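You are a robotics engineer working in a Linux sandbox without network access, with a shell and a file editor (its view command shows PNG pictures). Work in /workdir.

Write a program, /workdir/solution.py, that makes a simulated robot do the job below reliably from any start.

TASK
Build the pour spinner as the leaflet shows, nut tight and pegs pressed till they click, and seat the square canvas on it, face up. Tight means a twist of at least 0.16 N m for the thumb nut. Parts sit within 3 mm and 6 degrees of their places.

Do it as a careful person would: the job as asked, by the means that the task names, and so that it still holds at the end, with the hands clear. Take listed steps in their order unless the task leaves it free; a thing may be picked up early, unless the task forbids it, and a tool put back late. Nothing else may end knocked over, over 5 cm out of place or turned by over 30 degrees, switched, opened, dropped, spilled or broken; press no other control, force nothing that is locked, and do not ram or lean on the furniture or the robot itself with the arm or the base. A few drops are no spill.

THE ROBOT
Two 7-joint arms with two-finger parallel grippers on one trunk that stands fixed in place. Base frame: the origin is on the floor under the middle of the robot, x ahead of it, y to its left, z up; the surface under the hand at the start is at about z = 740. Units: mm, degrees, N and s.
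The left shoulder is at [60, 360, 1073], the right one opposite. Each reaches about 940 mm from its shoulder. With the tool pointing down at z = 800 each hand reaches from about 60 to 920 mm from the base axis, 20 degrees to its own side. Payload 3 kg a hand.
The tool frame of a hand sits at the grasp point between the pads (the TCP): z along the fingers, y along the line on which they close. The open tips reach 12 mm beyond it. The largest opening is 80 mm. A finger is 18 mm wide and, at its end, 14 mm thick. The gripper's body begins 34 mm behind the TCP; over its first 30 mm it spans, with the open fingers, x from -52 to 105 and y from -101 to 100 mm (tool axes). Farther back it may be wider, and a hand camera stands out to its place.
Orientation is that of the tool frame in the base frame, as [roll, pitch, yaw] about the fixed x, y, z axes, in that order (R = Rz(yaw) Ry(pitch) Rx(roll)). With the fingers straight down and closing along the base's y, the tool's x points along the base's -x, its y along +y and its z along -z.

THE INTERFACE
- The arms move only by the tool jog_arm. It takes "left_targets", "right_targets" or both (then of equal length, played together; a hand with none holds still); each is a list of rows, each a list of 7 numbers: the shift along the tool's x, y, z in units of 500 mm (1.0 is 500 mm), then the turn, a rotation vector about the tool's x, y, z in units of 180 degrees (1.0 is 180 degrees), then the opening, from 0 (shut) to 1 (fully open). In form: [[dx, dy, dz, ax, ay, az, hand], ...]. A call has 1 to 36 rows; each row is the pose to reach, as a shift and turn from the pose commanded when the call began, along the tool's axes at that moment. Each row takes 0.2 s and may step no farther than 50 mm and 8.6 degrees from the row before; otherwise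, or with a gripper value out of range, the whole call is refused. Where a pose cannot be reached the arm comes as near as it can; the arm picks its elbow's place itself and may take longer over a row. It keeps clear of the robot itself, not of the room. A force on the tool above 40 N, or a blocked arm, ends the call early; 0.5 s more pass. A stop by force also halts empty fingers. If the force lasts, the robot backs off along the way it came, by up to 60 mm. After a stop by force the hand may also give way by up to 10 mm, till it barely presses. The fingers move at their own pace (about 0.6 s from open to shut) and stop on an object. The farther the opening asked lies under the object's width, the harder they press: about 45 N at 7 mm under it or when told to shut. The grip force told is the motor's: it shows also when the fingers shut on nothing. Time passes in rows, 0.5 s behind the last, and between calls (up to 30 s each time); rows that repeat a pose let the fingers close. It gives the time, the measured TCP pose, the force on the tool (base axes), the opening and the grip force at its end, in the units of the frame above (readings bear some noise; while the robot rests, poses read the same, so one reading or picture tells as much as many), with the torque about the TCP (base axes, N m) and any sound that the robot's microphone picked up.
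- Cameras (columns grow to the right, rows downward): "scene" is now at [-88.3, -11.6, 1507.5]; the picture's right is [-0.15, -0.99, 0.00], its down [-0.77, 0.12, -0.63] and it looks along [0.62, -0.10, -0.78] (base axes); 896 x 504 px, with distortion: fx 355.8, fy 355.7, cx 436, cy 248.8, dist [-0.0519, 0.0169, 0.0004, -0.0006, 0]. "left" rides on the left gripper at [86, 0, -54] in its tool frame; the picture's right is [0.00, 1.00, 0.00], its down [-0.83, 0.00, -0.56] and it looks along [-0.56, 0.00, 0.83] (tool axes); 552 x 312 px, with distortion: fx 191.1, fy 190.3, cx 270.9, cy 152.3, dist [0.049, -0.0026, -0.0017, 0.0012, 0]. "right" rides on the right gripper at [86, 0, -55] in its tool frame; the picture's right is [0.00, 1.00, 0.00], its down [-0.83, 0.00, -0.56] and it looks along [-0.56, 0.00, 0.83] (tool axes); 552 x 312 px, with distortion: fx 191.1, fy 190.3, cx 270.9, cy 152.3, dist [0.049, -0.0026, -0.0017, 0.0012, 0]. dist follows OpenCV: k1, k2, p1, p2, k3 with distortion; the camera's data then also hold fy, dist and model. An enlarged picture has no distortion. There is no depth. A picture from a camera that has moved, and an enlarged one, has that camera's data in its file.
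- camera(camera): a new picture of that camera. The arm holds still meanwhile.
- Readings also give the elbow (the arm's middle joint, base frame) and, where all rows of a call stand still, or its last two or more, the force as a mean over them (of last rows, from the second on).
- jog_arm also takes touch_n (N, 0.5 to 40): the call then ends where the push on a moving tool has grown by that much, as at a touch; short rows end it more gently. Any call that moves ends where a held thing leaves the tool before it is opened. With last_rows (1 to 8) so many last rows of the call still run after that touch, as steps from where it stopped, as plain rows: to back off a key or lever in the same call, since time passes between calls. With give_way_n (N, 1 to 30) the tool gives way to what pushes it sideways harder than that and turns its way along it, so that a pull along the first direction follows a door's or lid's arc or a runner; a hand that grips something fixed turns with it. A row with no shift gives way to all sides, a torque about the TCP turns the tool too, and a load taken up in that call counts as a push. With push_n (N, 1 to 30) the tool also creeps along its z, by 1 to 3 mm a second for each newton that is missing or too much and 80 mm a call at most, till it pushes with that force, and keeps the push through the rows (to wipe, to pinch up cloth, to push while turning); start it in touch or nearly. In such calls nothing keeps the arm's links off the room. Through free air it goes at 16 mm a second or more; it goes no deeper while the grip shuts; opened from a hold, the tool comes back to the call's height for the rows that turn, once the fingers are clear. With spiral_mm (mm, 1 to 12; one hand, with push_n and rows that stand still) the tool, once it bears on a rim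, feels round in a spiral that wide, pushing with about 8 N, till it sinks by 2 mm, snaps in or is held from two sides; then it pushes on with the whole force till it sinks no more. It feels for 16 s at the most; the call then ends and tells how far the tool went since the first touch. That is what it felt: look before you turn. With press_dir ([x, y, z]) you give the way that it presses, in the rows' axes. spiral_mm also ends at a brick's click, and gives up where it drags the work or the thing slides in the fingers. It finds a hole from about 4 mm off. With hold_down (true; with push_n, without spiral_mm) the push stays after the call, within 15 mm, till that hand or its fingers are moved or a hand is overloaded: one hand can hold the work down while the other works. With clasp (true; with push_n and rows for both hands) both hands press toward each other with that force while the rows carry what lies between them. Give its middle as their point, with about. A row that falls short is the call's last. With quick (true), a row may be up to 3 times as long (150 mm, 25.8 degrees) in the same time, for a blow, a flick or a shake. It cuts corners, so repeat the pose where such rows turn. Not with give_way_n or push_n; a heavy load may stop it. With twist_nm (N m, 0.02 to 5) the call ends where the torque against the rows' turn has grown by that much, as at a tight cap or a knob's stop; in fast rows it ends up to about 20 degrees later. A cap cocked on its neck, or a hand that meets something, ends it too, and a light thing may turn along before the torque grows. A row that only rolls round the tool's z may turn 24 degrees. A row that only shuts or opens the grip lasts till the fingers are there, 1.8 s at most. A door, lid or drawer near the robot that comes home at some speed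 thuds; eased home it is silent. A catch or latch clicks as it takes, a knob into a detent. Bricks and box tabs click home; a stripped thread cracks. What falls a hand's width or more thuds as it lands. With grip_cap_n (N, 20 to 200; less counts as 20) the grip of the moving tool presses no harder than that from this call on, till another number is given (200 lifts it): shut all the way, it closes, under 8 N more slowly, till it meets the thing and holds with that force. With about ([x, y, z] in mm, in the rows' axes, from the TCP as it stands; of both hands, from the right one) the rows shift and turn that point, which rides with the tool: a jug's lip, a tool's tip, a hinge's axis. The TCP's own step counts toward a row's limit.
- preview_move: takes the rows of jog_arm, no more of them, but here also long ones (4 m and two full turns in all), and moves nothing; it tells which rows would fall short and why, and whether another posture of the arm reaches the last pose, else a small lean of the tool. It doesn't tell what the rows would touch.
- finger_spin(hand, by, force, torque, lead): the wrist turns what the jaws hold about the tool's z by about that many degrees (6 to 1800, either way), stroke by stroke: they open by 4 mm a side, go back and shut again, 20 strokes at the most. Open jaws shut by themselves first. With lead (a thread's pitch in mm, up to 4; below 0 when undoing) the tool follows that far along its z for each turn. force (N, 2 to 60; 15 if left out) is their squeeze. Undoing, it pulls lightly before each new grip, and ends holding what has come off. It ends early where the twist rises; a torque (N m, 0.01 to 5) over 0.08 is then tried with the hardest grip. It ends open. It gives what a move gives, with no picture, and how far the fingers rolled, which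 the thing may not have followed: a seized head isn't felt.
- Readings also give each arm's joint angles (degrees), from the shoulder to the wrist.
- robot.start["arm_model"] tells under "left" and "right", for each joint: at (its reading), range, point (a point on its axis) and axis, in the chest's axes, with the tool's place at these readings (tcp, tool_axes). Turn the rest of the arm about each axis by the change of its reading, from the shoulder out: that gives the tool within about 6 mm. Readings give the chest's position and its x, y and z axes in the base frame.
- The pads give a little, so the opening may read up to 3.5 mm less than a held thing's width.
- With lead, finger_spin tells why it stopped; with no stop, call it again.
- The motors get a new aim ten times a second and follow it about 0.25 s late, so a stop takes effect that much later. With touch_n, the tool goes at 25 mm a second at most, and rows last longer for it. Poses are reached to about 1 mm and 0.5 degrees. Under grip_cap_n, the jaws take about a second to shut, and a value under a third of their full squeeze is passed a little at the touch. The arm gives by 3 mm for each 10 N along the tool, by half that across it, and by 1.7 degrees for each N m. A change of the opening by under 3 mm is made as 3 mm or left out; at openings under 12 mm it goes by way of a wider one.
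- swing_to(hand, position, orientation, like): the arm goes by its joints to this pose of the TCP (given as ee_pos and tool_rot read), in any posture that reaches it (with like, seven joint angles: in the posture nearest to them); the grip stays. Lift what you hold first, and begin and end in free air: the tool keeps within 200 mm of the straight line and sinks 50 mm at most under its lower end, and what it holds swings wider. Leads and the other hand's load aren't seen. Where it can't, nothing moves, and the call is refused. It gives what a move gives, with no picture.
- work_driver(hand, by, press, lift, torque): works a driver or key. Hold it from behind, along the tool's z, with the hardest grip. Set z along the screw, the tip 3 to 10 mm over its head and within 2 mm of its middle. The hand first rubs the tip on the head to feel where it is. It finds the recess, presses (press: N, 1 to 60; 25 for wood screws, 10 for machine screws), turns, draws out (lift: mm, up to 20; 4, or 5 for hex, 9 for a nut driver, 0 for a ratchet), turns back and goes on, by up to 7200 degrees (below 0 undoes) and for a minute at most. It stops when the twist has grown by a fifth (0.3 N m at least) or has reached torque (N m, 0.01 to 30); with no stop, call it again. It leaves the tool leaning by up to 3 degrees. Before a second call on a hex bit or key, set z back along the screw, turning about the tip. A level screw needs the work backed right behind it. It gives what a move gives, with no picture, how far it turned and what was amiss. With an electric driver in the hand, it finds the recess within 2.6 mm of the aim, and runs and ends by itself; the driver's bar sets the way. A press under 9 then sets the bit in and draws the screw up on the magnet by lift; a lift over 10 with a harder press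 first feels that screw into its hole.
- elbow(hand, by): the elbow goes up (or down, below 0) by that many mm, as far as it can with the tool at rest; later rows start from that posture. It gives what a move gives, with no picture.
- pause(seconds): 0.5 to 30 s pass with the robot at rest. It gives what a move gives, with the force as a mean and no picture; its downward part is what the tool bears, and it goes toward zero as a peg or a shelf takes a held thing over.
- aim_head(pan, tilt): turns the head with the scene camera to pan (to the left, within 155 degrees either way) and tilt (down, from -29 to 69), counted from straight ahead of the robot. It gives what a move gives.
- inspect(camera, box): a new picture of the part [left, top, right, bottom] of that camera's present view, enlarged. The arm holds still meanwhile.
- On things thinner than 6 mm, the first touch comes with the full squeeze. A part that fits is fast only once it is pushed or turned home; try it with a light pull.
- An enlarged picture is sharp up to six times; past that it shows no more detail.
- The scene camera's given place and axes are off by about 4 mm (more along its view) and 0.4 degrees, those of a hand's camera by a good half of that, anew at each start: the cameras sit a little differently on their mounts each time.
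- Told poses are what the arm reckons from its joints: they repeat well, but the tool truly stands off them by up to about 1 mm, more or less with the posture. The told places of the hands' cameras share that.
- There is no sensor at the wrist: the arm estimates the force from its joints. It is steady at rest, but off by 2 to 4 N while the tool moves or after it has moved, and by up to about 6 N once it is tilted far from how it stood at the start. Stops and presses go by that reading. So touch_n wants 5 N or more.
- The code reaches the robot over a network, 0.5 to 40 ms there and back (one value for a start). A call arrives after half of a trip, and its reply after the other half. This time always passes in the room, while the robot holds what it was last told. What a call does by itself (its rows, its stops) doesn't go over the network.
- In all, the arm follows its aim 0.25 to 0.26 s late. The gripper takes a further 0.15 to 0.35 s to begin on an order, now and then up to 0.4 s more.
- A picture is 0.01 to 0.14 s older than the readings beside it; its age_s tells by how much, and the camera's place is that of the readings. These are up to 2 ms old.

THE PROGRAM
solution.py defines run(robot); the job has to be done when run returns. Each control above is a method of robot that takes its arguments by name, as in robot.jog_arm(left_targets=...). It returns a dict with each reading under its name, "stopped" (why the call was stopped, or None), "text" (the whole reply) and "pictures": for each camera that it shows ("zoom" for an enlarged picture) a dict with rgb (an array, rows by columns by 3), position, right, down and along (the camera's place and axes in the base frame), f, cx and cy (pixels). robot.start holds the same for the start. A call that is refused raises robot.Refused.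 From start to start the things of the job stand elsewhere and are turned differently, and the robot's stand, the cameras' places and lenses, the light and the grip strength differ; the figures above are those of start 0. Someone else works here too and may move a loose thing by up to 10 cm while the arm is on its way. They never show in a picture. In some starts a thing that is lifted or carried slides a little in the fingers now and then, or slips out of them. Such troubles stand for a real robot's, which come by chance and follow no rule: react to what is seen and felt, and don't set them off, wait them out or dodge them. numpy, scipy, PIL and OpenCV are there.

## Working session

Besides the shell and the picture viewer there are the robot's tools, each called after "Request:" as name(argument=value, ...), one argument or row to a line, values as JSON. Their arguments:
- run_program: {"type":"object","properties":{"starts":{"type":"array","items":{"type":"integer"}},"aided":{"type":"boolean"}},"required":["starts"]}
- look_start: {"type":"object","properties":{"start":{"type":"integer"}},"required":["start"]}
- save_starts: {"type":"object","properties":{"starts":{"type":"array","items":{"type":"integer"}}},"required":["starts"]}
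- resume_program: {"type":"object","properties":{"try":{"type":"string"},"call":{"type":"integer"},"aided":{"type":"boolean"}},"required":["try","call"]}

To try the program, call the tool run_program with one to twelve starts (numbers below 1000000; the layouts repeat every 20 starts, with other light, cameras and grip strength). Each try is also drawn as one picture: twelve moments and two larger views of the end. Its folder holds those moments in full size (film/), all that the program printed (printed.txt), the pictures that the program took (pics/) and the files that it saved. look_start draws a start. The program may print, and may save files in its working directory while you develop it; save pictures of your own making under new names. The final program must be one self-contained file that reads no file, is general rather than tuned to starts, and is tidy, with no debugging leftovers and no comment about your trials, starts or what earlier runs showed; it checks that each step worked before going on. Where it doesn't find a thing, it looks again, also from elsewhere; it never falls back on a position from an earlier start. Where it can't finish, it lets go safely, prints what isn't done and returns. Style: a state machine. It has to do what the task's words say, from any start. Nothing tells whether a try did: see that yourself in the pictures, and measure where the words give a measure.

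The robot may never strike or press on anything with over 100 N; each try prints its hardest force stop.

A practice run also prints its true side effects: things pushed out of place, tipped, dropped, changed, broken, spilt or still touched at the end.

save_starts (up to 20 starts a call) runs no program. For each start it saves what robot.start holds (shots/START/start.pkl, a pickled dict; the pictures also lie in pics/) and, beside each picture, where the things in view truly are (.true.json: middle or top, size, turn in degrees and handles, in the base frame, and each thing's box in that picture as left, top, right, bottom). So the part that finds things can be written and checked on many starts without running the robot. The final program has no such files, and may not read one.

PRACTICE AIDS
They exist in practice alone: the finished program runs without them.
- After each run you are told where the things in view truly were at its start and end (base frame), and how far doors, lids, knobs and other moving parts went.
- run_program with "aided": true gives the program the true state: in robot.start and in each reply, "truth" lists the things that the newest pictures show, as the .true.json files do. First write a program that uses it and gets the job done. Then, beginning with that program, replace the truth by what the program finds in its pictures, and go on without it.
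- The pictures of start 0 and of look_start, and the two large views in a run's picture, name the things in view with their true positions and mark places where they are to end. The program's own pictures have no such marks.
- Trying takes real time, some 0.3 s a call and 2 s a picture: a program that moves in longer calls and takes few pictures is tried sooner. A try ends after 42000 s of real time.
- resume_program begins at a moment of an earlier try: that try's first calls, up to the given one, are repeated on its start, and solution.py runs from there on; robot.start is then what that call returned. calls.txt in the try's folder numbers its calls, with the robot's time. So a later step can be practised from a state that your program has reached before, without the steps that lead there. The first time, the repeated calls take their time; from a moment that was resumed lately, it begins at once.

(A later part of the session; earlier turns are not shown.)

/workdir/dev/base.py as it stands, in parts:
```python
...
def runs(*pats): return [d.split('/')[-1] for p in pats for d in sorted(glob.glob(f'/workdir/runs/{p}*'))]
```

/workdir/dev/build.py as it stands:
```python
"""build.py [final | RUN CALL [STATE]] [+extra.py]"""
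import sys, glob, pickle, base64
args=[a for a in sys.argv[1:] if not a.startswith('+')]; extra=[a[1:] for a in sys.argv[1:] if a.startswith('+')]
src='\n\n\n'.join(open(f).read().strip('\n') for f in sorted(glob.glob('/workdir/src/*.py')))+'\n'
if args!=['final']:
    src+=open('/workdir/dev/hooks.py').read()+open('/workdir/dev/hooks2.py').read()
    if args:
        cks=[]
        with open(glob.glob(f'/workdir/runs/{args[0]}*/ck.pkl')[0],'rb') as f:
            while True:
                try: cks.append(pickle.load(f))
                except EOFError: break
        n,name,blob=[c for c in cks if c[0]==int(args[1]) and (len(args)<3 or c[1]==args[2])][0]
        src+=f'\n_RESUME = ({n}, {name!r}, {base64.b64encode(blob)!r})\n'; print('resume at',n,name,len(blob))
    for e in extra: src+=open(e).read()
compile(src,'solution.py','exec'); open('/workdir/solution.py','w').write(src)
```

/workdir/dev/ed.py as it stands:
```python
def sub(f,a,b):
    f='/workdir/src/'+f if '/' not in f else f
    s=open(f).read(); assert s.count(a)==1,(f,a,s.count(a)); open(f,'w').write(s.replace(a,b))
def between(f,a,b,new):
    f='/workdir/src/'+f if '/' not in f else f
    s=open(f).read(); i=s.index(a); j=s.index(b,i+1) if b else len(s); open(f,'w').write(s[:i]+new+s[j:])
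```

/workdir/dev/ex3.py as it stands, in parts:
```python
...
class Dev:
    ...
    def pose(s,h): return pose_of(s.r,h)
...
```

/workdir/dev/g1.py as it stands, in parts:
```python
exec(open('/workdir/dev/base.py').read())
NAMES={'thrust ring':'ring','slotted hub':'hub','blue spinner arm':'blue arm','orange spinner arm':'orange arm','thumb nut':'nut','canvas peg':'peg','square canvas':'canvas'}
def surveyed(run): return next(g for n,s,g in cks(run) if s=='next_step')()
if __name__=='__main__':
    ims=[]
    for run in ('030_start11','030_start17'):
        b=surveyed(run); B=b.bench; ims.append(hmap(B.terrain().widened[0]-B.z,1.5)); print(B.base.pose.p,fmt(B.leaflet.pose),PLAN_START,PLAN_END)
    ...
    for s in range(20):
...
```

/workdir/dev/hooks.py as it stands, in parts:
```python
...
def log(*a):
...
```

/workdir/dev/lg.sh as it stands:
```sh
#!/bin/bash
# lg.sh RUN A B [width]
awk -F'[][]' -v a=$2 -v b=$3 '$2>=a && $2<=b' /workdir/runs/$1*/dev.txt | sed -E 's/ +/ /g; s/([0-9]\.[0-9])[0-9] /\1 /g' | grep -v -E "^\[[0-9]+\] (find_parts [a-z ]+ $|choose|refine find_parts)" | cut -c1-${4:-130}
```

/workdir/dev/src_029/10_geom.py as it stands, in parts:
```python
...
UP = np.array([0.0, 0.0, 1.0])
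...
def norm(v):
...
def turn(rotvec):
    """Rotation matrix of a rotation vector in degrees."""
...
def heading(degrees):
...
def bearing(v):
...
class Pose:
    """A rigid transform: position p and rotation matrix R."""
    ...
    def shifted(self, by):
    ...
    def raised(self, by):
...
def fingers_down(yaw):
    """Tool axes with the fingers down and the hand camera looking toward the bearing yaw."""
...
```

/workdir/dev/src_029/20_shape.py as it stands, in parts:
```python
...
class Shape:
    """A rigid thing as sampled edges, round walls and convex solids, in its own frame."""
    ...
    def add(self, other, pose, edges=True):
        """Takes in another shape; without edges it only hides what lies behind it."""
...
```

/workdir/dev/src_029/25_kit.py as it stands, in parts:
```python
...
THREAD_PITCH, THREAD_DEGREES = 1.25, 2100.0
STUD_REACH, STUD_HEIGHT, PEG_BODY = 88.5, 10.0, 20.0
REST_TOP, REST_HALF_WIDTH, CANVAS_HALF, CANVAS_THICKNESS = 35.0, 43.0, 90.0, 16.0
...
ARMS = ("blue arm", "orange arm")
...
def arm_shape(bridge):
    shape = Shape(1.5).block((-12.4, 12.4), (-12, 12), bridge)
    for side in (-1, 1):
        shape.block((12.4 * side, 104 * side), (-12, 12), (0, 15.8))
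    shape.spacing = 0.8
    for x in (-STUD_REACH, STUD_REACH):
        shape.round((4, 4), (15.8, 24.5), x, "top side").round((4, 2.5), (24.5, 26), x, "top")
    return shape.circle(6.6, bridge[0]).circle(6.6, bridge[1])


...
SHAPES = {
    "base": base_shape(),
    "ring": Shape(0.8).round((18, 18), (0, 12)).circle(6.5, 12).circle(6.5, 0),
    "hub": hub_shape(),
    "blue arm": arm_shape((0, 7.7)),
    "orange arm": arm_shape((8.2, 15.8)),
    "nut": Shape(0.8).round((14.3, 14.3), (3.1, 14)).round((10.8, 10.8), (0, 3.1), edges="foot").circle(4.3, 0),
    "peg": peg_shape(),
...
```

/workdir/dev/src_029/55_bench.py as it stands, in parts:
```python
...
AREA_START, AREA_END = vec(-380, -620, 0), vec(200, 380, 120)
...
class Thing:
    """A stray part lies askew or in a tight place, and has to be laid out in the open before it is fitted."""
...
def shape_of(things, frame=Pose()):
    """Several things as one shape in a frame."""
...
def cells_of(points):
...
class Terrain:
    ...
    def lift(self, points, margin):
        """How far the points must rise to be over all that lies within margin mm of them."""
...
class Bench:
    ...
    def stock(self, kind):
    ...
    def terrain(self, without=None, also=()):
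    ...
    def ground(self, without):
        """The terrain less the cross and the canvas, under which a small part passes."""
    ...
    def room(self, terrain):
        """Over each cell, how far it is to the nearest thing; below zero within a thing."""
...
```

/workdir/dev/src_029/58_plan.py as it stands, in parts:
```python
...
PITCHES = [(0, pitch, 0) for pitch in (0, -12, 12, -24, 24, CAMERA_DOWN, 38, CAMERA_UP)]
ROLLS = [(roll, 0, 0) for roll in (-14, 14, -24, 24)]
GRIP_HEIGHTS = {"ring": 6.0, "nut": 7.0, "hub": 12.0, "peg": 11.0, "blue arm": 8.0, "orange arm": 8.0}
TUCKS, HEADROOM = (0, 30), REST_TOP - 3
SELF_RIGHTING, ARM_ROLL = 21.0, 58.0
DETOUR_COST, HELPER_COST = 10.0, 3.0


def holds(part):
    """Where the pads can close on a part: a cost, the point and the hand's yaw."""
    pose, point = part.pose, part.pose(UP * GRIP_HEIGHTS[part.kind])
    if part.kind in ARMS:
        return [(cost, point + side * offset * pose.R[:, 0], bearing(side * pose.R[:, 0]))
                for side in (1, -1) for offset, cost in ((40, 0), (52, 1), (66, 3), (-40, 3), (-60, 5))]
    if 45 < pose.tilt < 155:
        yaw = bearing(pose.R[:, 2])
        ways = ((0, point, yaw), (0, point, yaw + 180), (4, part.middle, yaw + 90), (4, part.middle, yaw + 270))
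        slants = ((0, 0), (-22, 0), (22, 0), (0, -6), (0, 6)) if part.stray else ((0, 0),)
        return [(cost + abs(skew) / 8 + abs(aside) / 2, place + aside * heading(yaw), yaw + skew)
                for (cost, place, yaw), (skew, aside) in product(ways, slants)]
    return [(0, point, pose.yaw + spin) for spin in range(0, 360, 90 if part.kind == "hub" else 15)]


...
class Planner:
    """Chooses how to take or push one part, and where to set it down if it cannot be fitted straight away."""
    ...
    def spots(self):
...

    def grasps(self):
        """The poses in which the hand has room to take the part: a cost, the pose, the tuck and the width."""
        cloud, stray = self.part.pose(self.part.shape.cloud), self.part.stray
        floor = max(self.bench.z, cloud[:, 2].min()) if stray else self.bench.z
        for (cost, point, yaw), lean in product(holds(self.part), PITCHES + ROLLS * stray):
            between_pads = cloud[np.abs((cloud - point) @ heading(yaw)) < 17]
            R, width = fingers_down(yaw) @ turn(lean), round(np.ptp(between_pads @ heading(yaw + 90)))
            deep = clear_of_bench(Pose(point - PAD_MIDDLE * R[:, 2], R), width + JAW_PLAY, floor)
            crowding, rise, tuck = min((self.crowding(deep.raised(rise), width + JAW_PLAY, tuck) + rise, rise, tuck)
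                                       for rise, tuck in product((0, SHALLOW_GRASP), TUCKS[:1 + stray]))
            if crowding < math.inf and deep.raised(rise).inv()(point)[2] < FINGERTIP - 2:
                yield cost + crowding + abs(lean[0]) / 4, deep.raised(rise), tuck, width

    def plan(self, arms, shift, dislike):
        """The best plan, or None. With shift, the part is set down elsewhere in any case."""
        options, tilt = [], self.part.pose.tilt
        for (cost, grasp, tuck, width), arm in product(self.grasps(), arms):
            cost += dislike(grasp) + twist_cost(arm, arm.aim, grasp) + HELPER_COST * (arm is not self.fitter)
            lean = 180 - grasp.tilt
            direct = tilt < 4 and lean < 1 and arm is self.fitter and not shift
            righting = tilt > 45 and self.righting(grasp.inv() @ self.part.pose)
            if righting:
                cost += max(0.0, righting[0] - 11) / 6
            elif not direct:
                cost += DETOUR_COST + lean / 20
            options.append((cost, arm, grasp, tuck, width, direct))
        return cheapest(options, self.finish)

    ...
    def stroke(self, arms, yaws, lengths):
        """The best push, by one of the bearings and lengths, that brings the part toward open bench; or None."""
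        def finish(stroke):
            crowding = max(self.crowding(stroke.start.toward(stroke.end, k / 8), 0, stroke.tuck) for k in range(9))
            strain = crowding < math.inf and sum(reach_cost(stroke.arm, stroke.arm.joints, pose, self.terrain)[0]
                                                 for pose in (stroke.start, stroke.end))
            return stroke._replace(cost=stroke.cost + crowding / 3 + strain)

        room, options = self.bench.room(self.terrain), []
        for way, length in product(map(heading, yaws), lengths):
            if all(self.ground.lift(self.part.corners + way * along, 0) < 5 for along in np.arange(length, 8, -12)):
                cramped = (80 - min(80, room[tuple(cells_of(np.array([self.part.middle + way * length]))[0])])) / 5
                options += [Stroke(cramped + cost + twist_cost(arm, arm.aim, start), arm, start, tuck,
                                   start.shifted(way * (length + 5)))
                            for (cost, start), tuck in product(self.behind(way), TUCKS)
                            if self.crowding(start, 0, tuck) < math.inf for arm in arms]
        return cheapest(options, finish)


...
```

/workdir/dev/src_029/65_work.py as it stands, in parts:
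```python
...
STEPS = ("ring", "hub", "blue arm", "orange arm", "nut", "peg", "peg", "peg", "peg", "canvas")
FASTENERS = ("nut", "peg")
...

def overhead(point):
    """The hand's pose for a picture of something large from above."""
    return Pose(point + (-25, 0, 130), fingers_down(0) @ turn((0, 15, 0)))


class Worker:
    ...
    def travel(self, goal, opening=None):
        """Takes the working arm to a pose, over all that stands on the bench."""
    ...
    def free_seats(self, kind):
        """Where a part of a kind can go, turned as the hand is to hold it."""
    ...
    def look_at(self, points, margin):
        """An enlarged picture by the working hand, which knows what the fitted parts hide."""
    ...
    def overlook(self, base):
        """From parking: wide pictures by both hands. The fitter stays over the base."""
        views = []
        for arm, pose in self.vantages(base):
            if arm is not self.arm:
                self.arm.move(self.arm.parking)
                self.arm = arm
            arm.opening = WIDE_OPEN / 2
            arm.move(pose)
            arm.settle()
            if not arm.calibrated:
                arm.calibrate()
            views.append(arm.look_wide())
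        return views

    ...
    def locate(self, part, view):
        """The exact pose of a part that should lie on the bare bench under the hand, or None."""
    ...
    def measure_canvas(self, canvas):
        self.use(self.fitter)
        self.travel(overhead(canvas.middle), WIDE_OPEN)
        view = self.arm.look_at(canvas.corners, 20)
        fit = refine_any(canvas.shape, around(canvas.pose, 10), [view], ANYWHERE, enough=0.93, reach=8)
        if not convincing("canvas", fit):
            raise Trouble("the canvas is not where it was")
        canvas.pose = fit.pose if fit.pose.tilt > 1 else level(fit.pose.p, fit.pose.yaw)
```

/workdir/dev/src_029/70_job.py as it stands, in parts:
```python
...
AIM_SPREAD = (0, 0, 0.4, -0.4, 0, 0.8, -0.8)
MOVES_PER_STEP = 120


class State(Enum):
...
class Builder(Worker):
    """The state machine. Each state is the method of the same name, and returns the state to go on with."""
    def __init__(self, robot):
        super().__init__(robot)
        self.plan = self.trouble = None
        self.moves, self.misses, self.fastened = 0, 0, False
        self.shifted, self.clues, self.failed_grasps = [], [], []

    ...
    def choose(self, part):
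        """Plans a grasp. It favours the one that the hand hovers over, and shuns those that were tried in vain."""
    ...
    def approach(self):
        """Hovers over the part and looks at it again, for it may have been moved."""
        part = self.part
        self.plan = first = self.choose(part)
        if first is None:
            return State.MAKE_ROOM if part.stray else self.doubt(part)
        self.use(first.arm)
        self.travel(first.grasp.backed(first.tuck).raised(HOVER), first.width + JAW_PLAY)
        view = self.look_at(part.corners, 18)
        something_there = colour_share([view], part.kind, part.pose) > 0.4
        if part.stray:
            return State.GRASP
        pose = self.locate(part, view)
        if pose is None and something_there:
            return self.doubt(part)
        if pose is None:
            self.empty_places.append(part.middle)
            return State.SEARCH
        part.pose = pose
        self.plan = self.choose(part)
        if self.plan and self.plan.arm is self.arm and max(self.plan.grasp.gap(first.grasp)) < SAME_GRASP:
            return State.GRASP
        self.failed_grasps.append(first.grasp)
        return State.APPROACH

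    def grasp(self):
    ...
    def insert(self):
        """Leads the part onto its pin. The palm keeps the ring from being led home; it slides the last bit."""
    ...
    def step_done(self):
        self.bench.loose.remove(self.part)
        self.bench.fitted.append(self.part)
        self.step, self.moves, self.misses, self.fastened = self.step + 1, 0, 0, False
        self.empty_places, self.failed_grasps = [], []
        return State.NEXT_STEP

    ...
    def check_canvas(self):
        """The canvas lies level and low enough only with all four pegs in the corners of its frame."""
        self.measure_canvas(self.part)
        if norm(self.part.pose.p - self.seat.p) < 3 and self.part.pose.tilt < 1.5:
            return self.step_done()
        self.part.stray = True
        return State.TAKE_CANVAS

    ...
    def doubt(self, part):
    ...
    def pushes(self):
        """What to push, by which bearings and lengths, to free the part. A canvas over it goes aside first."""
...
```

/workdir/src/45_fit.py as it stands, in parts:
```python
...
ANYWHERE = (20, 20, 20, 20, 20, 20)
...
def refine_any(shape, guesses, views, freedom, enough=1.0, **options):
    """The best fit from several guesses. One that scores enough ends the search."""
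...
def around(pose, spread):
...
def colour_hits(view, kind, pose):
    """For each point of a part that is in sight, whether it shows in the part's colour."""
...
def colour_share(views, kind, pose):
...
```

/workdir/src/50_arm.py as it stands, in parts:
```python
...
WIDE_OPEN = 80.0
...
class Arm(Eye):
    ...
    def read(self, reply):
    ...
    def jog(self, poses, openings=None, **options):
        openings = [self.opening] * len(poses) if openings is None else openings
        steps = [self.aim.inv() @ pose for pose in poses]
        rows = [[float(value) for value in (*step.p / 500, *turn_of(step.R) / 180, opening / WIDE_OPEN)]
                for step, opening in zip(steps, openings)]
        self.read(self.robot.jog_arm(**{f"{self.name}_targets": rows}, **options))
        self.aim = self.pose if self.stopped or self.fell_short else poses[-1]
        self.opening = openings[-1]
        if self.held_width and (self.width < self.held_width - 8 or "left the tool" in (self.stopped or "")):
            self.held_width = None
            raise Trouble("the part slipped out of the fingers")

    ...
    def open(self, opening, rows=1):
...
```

View /workdir/pics/m.png

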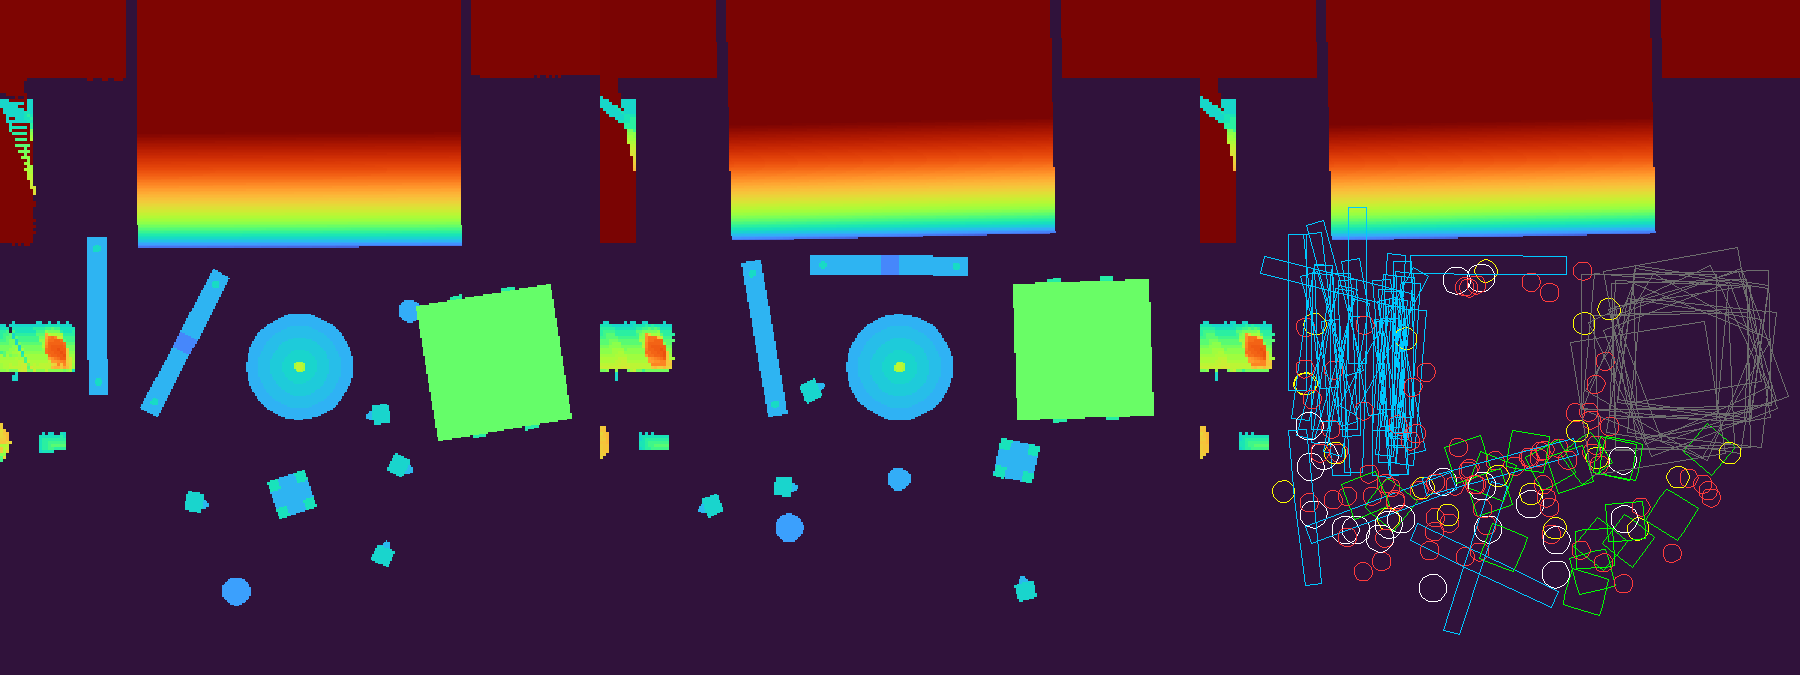

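```bash
cd /workdir && sh dev/lg.sh 030_start31 64 104 130 | head -30; sh dev/lg.sh 030_start31 28 30 130 | grep nut; sed -n 136,175p src/45_fit.py; cat dev/pc.py | head -20
```

```text
[65] == check hub 
[66] refine_any check hub s=0.8 [609.0 -38.8 776.59] rv[ 0.1 -0. 45. ]
[66] == next_step hub 
[66] == approach nut [ 685.1 -187.6 740.38] rv[ 0. 0. -0.]
[69] refine_any locate nut s=0.1 [ 685.5 -185.4 740.38] rv[ 0. 0. -0.]
[69] == search nut 
[74] find_parts blue arm 0.8 [643. 115. 753.] t0
[74] find_parts orange arm 0.7 [681. 233. 753.] t0
[74] find_parts peg 0.9 [ 360. -150. 752.] t90 | 0.9 [428. 99. 752.] t90 | 0.8 [ 475. -175. 752.] t90 | 0.8 [ 545. -143. 752.] t90
[88] find_parts blue arm 0.8 [643. 115. 753.] t0
[88] find_parts orange arm 0.7 [681. 233. 753.] t0
[88] find_parts peg 0.9 [ 360. -150. 752.] t90 | 0.9 [428. 99. 752.] t90 | 0.8 [ 475. -175. 752.] t90 | 0.8 [ 545. -143. 752.] t90
[88] clumps [[683.0, -185.0, 754.0]]
[88] == examine nut 
[103] refine identify nut s=0.2 at [608.6 -38.4 802.7] d=[-0.8 0.3 -0.7 ] r=[-0. 1. 0.]
[103] refine identify nut s=0.2 at [609.3 -39.2 810.5] d=[-0.0 -0.4 0.12] r=[-0.2 -0.2 0. ]
[103] clumps []
[103] == examine nut 
[30] find_parts nut 0.9 [ 685. -188. 747.] t0
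    return sorted(guesses, key=lambda fit: -fit.score)[:8]


def blobs(view, kind, support):
    """Outlines of the patches in a part's colour."""
    scale = view.scale_at(support)
    for shade in shades(kind)[:2]:
        mask = view.mask(kind, shade)
        for operation, mm in ((cv2.MORPH_CLOSE, 1.0), (cv2.MORPH_OPEN, 1.5)):
            side = 2 * max(1, round(mm * scale)) + 1
            mask = cv2.morphologyEx(mask, operation, cv2.getStructuringElement(cv2.MORPH_ELLIPSE, (side, side)))
        yield from cv2.findContours(mask, cv2.RETR_EXTERNAL, cv2.CHAIN_APPROX_SIMPLE)[0]


def find_parts(view, kind, support, wanted):
    """All parts of a kind that lie on the height support in a picture, at places that wanted accepts."""
    shape, found = SHAPES[kind], []
    extent = np.sort(np.ptp(shape.corners, axis=0))
    for contour in blobs(view, kind, support):
        place = view.on_plane(contour[:, 0].mean(0), support + extent[0] / 2)
        area = cv2.contourArea(contour) / view.scale(place) ** 2
        if not (wanted(place) and 0.4 * extent[0] < area / extent[2] < 2.5 * extent[1]):
            continue
        blob = cv2.drawContours(np.zeros((view.height, view.width), np.uint8), [contour], 0, 1, -1)
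        guesses = guess_from_blob(view, kind, blob, support)
        fits = []
        for guess in guesses:
            if guess.score > max(0.6, guesses[0].score - 0.12):
                fit = refine(shape, guess.pose, [view], ON_SUPPORT)
                fits.append(fit._replace(score=(fit.score + guess.score) / 2))
        found.append(best_fit(fits))
    return sorted((fit for fit in found if fit.score > 0.6), key=lambda fit: -fit.score)


# ------------------------------------------------------------------ finding large things in a plan of the bench

PLAN_START, PLAN_END, PLAN_CELL, TALLEST = vec(200, -760), vec(1100, 560), 4.0, 270


def plan_grid(z, cell=PLAN_CELL):
# pc.py cols RUN:call ... montage by call numbers
exec(open('/workdir/dev/base.py').read())
ims=[]; last=None
for a in sys.argv[2:]:
    if ':' in a: run,a=a.split(':'); C=calls(run)
    k=next(k for k in range(int(a),len(C)) if C[k][0] in ('inspect','camera')); ims.append(list(C[k][2]['pictures'].values())[0]['rgb'])
grid([cv2.resize(np.asarray(i),(552,312),interpolation=cv2.INTER_AREA) for i in ims],int(sys.argv[1]))
```

```bash
cd /workdir && python3 dev/pc.py 2 030_start31:69 030_start36:33 && python3 - <<'EOF'
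import sys; sys.path.insert(0,'/workdir/dev')
from ed import *
sub('25_kit.py','''STUD_REACH, STUD_HEIGHT, PEG_BODY = 88.5, 10.0, 20.0''','''ARM_TOP, STUD_REACH, STUD_HEIGHT, PEG_BODY = 15.8, 88.5, 10.0, 20.0''')
sub('25_kit.py','''(-12, 12), (0, 15.8))
    shape.spacing = 0.8
    for x in (-STUD_REACH, STUD_REACH):
        shape.round((4, 4), (15.8, 24.5)''','''(-12, 12), (0, ARM_TOP))
    shape.spacing = 0.8
    for x in (-STUD_REACH, STUD_REACH):
        shape.round((4, 4), (ARM_TOP, 24.5)''')
sub('25_kit.py','''    "orange arm": arm_shape((8.2, 15.8)),
''','''    "orange arm": arm_shape((8.2, ARM_TOP)),
    "stud": Shape(0.8).round((4, 4), (0, STUD_HEIGHT)),
''')
sub('58_plan.py','''"blue arm": 8.0, "orange arm": 8.0}''','''"blue arm": 8.0, "orange arm": 8.0, "stud": 6.0}''')
sub('58_plan.py','''        return [(cost, point + side * offset * pose.R[:, 0], bearing(side * pose.R[:, 0]))
                for side in (1, -1) for offset, cost in ((40, 0), (52, 1), (66, 3), (-40, 3), (-60, 5))]''',
'''        return [(cost, point + side * offset * pose.R[:, 0], bearing(side * pose.R[:, 0]))
                for side in (1, -1) for offset, cost in ARM_HOLD_COSTS.items()]''')
sub('58_plan.py','''DETOUR_COST, HELPER_COST = 10.0, 3.0
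''','''DETOUR_COST, HELPER_COST, STUD_COST = 10.0, 3.0, 9.0

# What it costs to hold an arm so many mm from its middle, and how far out it may be held to be fitted.
ARM_HOLD_COSTS, FITTING_HOLD = {40: 0, 52: 1, 66: 3, -40: 3, -60: 5, 80: 3, -80: 3, 94: 4, -94: 4}, 70.0


def handles(part):
    """What a part can be taken by, with a cost. An arm in a narrow lane leaves room only round its studs."""
    yield 0, part
    if part.kind in ARMS and part.pose.tilt < 10:
        for x in (-STUD_REACH, STUD_REACH):
            yield STUD_COST, Thing("stud", part.pose @ Pose((x, 0, ARM_TOP)))
''')
between('58_plan.py','''    def grasps(self):''','''        for (cost, point, yaw), lean in product(holds''','''    def grasps(self):
        """The poses in which the hand has room to take the part: a cost, the pose, the tuck and the width."""
        return [(extra + cost, *grasp) for extra, handle in handles(self.part) for cost, *grasp in self.round(handle)]

    def round(self, handle):
        cloud, stray = handle.pose(handle.shape.cloud), handle.stray
        floor = max(self.bench.z, cloud[:, 2].min())
''')
sub('58_plan.py','product(holds(self.part), PITCHES','product(holds(handle), PITCHES')
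sub('58_plan.py','''        return [(extra + cost, *grasp) for extra, handle in handles(self.part) for cost, *grasp in self.round(handle)]

    def round(self, handle):''','''        return ((extra + cost, *grasp)
                for extra, handle in handles(self.part) for cost, *grasp in self.grasps_of(handle))

    def grasps_of(self, handle):''')
sub('58_plan.py','''            direct = tilt < 4 and lean < 1 and arm is self.fitter and not shift
''','''            square = tilt < 4 and lean < 1 and norm(grasp.p - self.part.middle) < FITTING_HOLD
            direct = square and arm is self.fitter and not shift
''')
sub('50_arm.py','''        if self.held_width and (self.width < self.held_width - 8 or "left the tool" in (self.stopped or "")):''',
'''        if self.held_width and (self.width < max(self.held_width - 8, 2) or "left the tool" in (self.stopped or "")):''')
EOF
grep -n "GRIP_HEIGHTS =" src/58_plan.py | awk '{print length($0)}'
cat > dev/g2.py <<'EOF'
# MC: random placements of one part on a surveyed bench; is there a plan?
__name__='x'
exec(open('/workdir/dev/g1.py').read())
from multiprocessing import Pool
RUNS=runs('030')
def case(kind,seed):
    rng=np.random.default_rng(seed); b=surveyed(RUNS[seed%len(RUNS)]); B=b.bench; b.step=STEPS.index(kind)
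    early=kind in FASTENERS
    for k in STEPS[:2 if early else b.step]:
        if B.stock(k): t=B.stock(k)[0]; B.loose.remove(t); t.pose=b.free_seats(k)[0]; B.fitted.append(t)
    if early: b.step=2
    if B.stock(kind): B.loose.remove(B.stock(kind)[0])
    T=B.terrain(); sh=SHAPES[kind]
    while True:
        R=turn(UP*rng.uniform(0,360))@turn((0,90*(kind=='peg'),0)); m=B.base.pose.p+(rng.uniform(-120,145),rng.uniform(-300,295),0)
        P=Pose(m-R@sh.middle,R); P=P.raised(B.z-P(sh.corners)[:,2].min()); part=Thing(kind,P)
        if T.lift(P(sh.cloud)*(1,1,0)+UP*(B.z+2),8)<=0 and (part.corners-B.base.pose.p)[:,1].max()<320: break
    B.loose.append(part); return b,part
def one(a):
    b,part=case(*a); t=time.time(); p=b.choose(part)
    how='none' if p is None else 'direct' if p.release is None else 'stud' if p.width<12 else 'detour'
    return a,how,(part.middle-b.bench.base.pose.p)[:2].round().tolist(),round(bearing(part.pose.R[:,2 if a[0]=='peg' else 0])),time.time()-t
import __main__; __main__.one=one; one.__module__='__main__'
if len(sys.argv)>2:
  for kind in sys.argv[2:]:
    with Pool(2) as p: out=p.map(one,[(kind,s) for s in range(int(sys.argv[1]))])
    print(kind,dict(Counter(o[1] for o in out)),'max %.1fs'%max(o[4] for o in out),[(o[0][1],*o[2],o[3]) for o in out if o[1]=='none'],flush=True)
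EOF
time timeout 570 python3 dev/g2.py 100 "blue arm" "orange arm" hub ring nut peg
```

```text
118
blue arm {'stud': 11, 'direct': 69, 'detour': 20} max 1.4s []
orange arm {'stud': 6, 'direct': 73, 'detour': 21} max 1.3s []
hub {'direct': 69, 'none': 10, 'detour': 21} max 0.4s [(1, -77.0, 277.0, 100), (15, 96.0, -95.0, -111), (19, 23.0, -115.0, -79), (59, 131.0, 269.0, -129), (60, 122.0, 285.0, 0), (65, 134.0, -198.0, 54), (66, 112.0, 215.0, -95), (76, 76.0, -79.0, -148), (82, 118.0, -129.0, 104), (85, 113.0, 172.0, 172)]
ring {'detour': 23, 'direct': 75, 'none': 2} max 0.6s [(8, 142.0, -110.0, 118), (60, 122.0, 285.0, 0)]
nut {'detour': 96, 'none': 4} max 1.5s [(8, 142.0, -110.0, 118), (47, 136.0, -109.0, 37), (58, 113.0, -155.0, 111), (60, 122.0, 285.0, 0)]
peg {'detour': 89, 'none': 11} max 0.5s [(8, 142.0, -110.0, 118), (19, 125.0, -137.0, 151), (29, 108.0, 76.0, -6), (32, 62.0, 278.0, 116), (34, 111.0, -156.0, 1), (36, 112.0, -154.0, -167), (47, 136.0, -109.0, 37), (59, 117.0, 167.0, 44), (72, -118.0, -162.0, -58), (96, 135.0, 241.0, 33), (99, 127.0, -154.0, -140)]
real	1m57.860s
user	3m40.434s
sys	0m5.327s
```

View /workdir/pics/m.png

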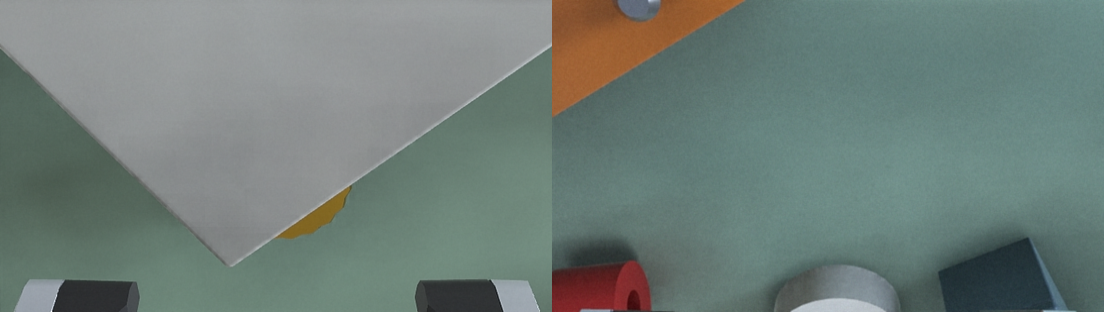

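```bash
cd /workdir && python3 - <<'EOF'
import sys; sys.path.insert(0,'/workdir/dev')
from ed import *
sub('65_work.py','''def overhead(point):
    """The hand's pose for a picture of something large from above."""
    return Pose(point + (-25, 0, 130), fingers_down(0) @ turn((0, 15, 0)))''','''def overhead(point, yaw=0):
    """The hand's pose for a picture of something large from above."""
    return Pose(point + UP * 130 - 25 * heading(yaw), fingers_down(yaw) @ turn((0, 15, 0)))''')
sub('65_work.py','''        self.travel(overhead(canvas.middle), WIDE_OPEN)
        view = self.arm.look_at(canvas.corners, 20)
        fit = refine_any(canvas.shape, around(canvas.pose, 10), [view], ANYWHERE, enough=0.93, reach=8)
''','''        views = []
        for yaw in (0, 80):
            self.travel(overhead(canvas.middle, yaw), WIDE_OPEN)
            views.append(self.arm.look_at(canvas.corners, 20))
        fit = refine_any(canvas.shape, around(canvas.pose, 10), views, ANYWHERE, enough=0.93, reach=8)
''')
sub('70_job.py','''        something_there = colour_share([view], part.kind, part.pose) > 0.4
        if part.stray:
            return State.GRASP
        pose = self.locate(part, view)
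        if pose is None and something_there:
            return self.doubt(part)
''','''        view.cover.add(shape_of(self.bench.stock("canvas")), Pose(), edges=False)
        pose, hits = self.locate(part, view), colour_hits(view, part.kind, part.pose)
        if len(hits) < len(part.shape.cloud) / 3 or (pose is None and hits.mean() > 0.4):
            return self.doubt(part)
''')
sub('70_job.py','''        view = self.look_at(part.corners, 18)
''','''        if part.stray:
            return State.GRASP
        view = self.look_at(part.corners, 18)
''')
sub('70_job.py','''        """The canvas lies level and low enough only with all four pegs in the corners of its frame."""
        self.measure_canvas(self.part)
        if norm(self.part.pose.p - self.seat.p) < 3 and self.part.pose.tilt < 1.5:
''','''        """The canvas lies low enough only with all four pegs in the corners of its frame."""
        self.measure_canvas(self.part)
        offset = self.part.pose.p - self.seat.p
        if abs(offset[2]) < 2.5 and norm(offset) < 6 and self.part.pose.tilt < 2.5:
''')
EOF
cat > dev/g3.py <<'EOF'
import sys; ARGS=sys.argv[1:]; sys.argv=sys.argv[:1]
exec(open('/workdir/dev/g2.py').read())
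def chain(a):
    b,part=case(*a); B=b.bench; b.part=part; log=[]
    if b.choose(part): return a,'plain',log
    part.stray=True
    for k in range(6):
        if b.choose(part): return a,'stray' if k==0 else 'pushed',log
        log.append((part.middle-B.base.pose.p)[:2].astype(int).tolist())
        for thing,yaws,lengths in b.pushes():
            if s:=Planner(B,thing,b.fitter).stroke(b.arms,yaws,lengths):
                thing.pose=thing.pose.shifted((s.end.p-s.start.p)*(.9,.9,0)); log.append(thing.kind[:3]+'%d'%bearing(s.end.p-s.start.p)); break
        else: return a,'stuck',log
    return a,'loop',log
__main__.chain=chain; chain.__module__='__main__'
for kind in ARGS[1:]:
    with Pool(2) as p: out=p.map(chain,[(kind,s) for s in range(int(ARGS[0]))],chunksize=2)
    print(kind,dict(Counter(o[1] for o in out)))
    for o in out:
        if o[2]: print('   ',o[0][1],o[1],*o[2],flush=True)
EOF
time timeout 570 python3 dev/g3.py 100 hub ring nut peg
```

```text
hub {'plain': 90, 'pushed': 6, 'stuck': 3, 'stray': 1}
    1 pushed [-77, 277] hub-125
    15 pushed [96, -95] hub92
    19 pushed [22, -114] hub-28
    59 stuck [130, 268] hub13 [178, 280] hub-8 [227, 273]
    60 stuck [121, 285] hub103 [110, 333] hub81 [118, 382]
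    66 stuck [111, 214]
    76 pushed [76, -79] hub-103
    82 pushed [118, -129] hub127
    85 pushed [113, 171] hub121
ring {'plain': 98, 'pushed': 1, 'stuck': 1}
    8 pushed [141, -110] rin99
    60 stuck [121, 285] rin103 [110, 333]
nut {'plain': 96, 'pushed': 3, 'stuck': 1}
    8 pushed [141, -110] nut99
    47 pushed [136, -109] nut103
    58 pushed [113, -155] can-97
    60 stuck [121, 285] nut103 [110, 333]
peg {'plain': 89, 'stray': 11}
real	1m43.573s
user	3m21.064s
sys	0m3.886s
```

```bash
cd /workdir && python3 - <<'EOF'
import sys; sys.path.insert(0,'/workdir/dev')
from ed import *
sub('58_plan.py','''            if all(self.ground.lift(self.part.corners + way * along, 0) < 5 for along in np.arange(length, 8, -12)):
                cramped = (80 - min(80, room[tuple(cells_of(np.array([self.part.middle + way * length]))[0])])) / 5
''','''            goal = self.part.middle + way * length
            if (goal - self.bench.base.pose.p > AREA_END - 50)[:2].any():
                continue
            if all(self.ground.lift(self.part.corners + way * along, 0) < 5 for along in np.arange(length, 8, -12)):
                cramped = (80 - min(80, room[tuple(cells_of(goal[None])[0])])) / 5 + norm(goal - self.spots[0]) / 50
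''')
sub('70_job.py','''        self.plan = self.trouble = None
''','''        self.plan, self.trouble = None, NO_HEADWAY
''')
sub('70_job.py','''MOVES_PER_STEP = 120
''','''MOVES_PER_STEP, NO_HEADWAY = 120, "the step made no headway"
''')
sub('70_job.py','''        self.empty_places, self.failed_grasps = [], []
        return State.NEXT_STEP''','''        self.empty_places, self.failed_grasps, self.trouble = [], [], NO_HEADWAY
        return State.NEXT_STEP''')
EOF
cat > dev/studs.py <<'EOF'

# dev only: the first pick of each arm goes by a stud
_handles = handles
def handles(part):
    hs = list(_handles(part))
    return hs[1:] if len(hs) > 1 and not getattr(part, "was_set", False) and not part.stray else hs
_set_down = Builder.set_down
def _marked(self):
    self.part.was_set = True
    if self.part.kind in ARMS:
        self.head.look_at((self.arm.pose @ self.grip)(self.part.shape.corners), 30)
    return _set_down(self)
Builder.set_down = _marked
EOF
cat dev/hooks2.py | head -60; python3 dev/build.py +dev/studs.py
```

```text
def _wrap_states():
    for st in State:
        def make(name, f):
            def g(self):
                import copy
                r = self.robot; objs = [self, self.head, self.fitter, self.helper]
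                for o in objs: o.robot = None
                try: pickle.dump((name, self), open(f'ck_{_N[0]:03d}_{name}.pkl', 'wb')) if False else _save(name, self)
                finally:
                    for o in objs: o.robot = r
                t = time.process_time()
                log('==', name, self.part.kind if self.part else '', fmt(self.part.pose) if self.part and name in ('approach', 'grasp') else '')
                try: return f(self)
                except Exception as e:
                    if not isinstance(e, (Trouble, r.Refused)): print('BUG', repr(e)); log('BUG', traceback.format_exc())
                    log('TROUBLE', e); _LOG.append(e)
                    if len(_LOG) < _SHOW: print(f'[{_N[0]}] {name} {self.part.kind if self.part else ""}: {str(e)[:70]}')
                    if len(_LOG) > _ABORT: self.moves = 999
                    raise
                finally:
                    if time.process_time() - t > 8: log('cpu', round(time.process_time() - t, 1))
            return g
        setattr(Builder, st.name.lower(), make(st.name.lower(), getattr(Builder, st.name.lower())))
def _flat(o, memo):
    if isinstance(o, Shape): return ('@shape', next(k for k, v in SHAPES.items() if v is o))
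    if isinstance(o, tuple) and hasattr(o, '_fields'): return ('@nt', type(o).__name__, [_flat(x, memo) for x in o])
    if isinstance(o, Exception): return str(o)
    if isinstance(o, (list, tuple)): return ('@seq', isinstance(o, tuple), [_flat(x, memo) for x in o])
    if isinstance(o, (Builder, Eye, Bench, Thing, Pose, Chain)):
        if id(o) in memo: return ('@ref', id(o))
        memo[id(o)] = o
        return ('@obj', type(o).__name__, id(o), {k: ({**v, 'rgb': np.zeros(np.shape(v['rgb']), np.uint8)} if k == 'lens' else _flat(v, memo)) for k, v in vars(o).items()})
    return o
def _unflat(o, memo):
    if not (isinstance(o, tuple) and o and isinstance(o[0], str) and o[0][:1] == '@'): return o
    if o[0] == '@shape': return SHAPES[o[1]]
    if o[0] == '@nt': 
        v = [_unflat(x, memo) for x in o[2]]
        if o[1] == 'Plan' and len(v) == 5: v.insert(3, 0)
        return globals()[o[1]](*v)
    if o[0] == '@seq': return (tuple if o[1] else list)(_unflat(x, memo) for x in o[2])
    if o[0] == '@ref': return memo[o[1]]
    x = memo[o[2]] = object.__new__(globals()[o[1]])
    for k, v in o[3].items(): x.__dict__[k] = _unflat(v, memo)
    return x
def _save(name, b):
    import zlib
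    with open('ck.pkl', 'ab') as f: pickle.dump((_N[0], name, zlib.compress(pickle.dumps(_flat(b, {})), 1)), f)
def _wrap_fn(owner, name, show):
    f = getattr(owner, name) if owner else globals()[name]
    def g(*a, **k):
        r = f(*a, **k); s = show(r, *a)
        if s: log('  ', name, s)
        return r
    setattr(owner, name, g) if owner else globals().__setitem__(name, g)
def _show_refine(r, shape, guess, *a):
    import sys
    fr = sys._getframe(2).f_code.co_name
    if fr in ('find_parts', '<genexpr>', 'refine_any') or sys._getframe(3).f_code.co_name == '<genexpr>': return None
```

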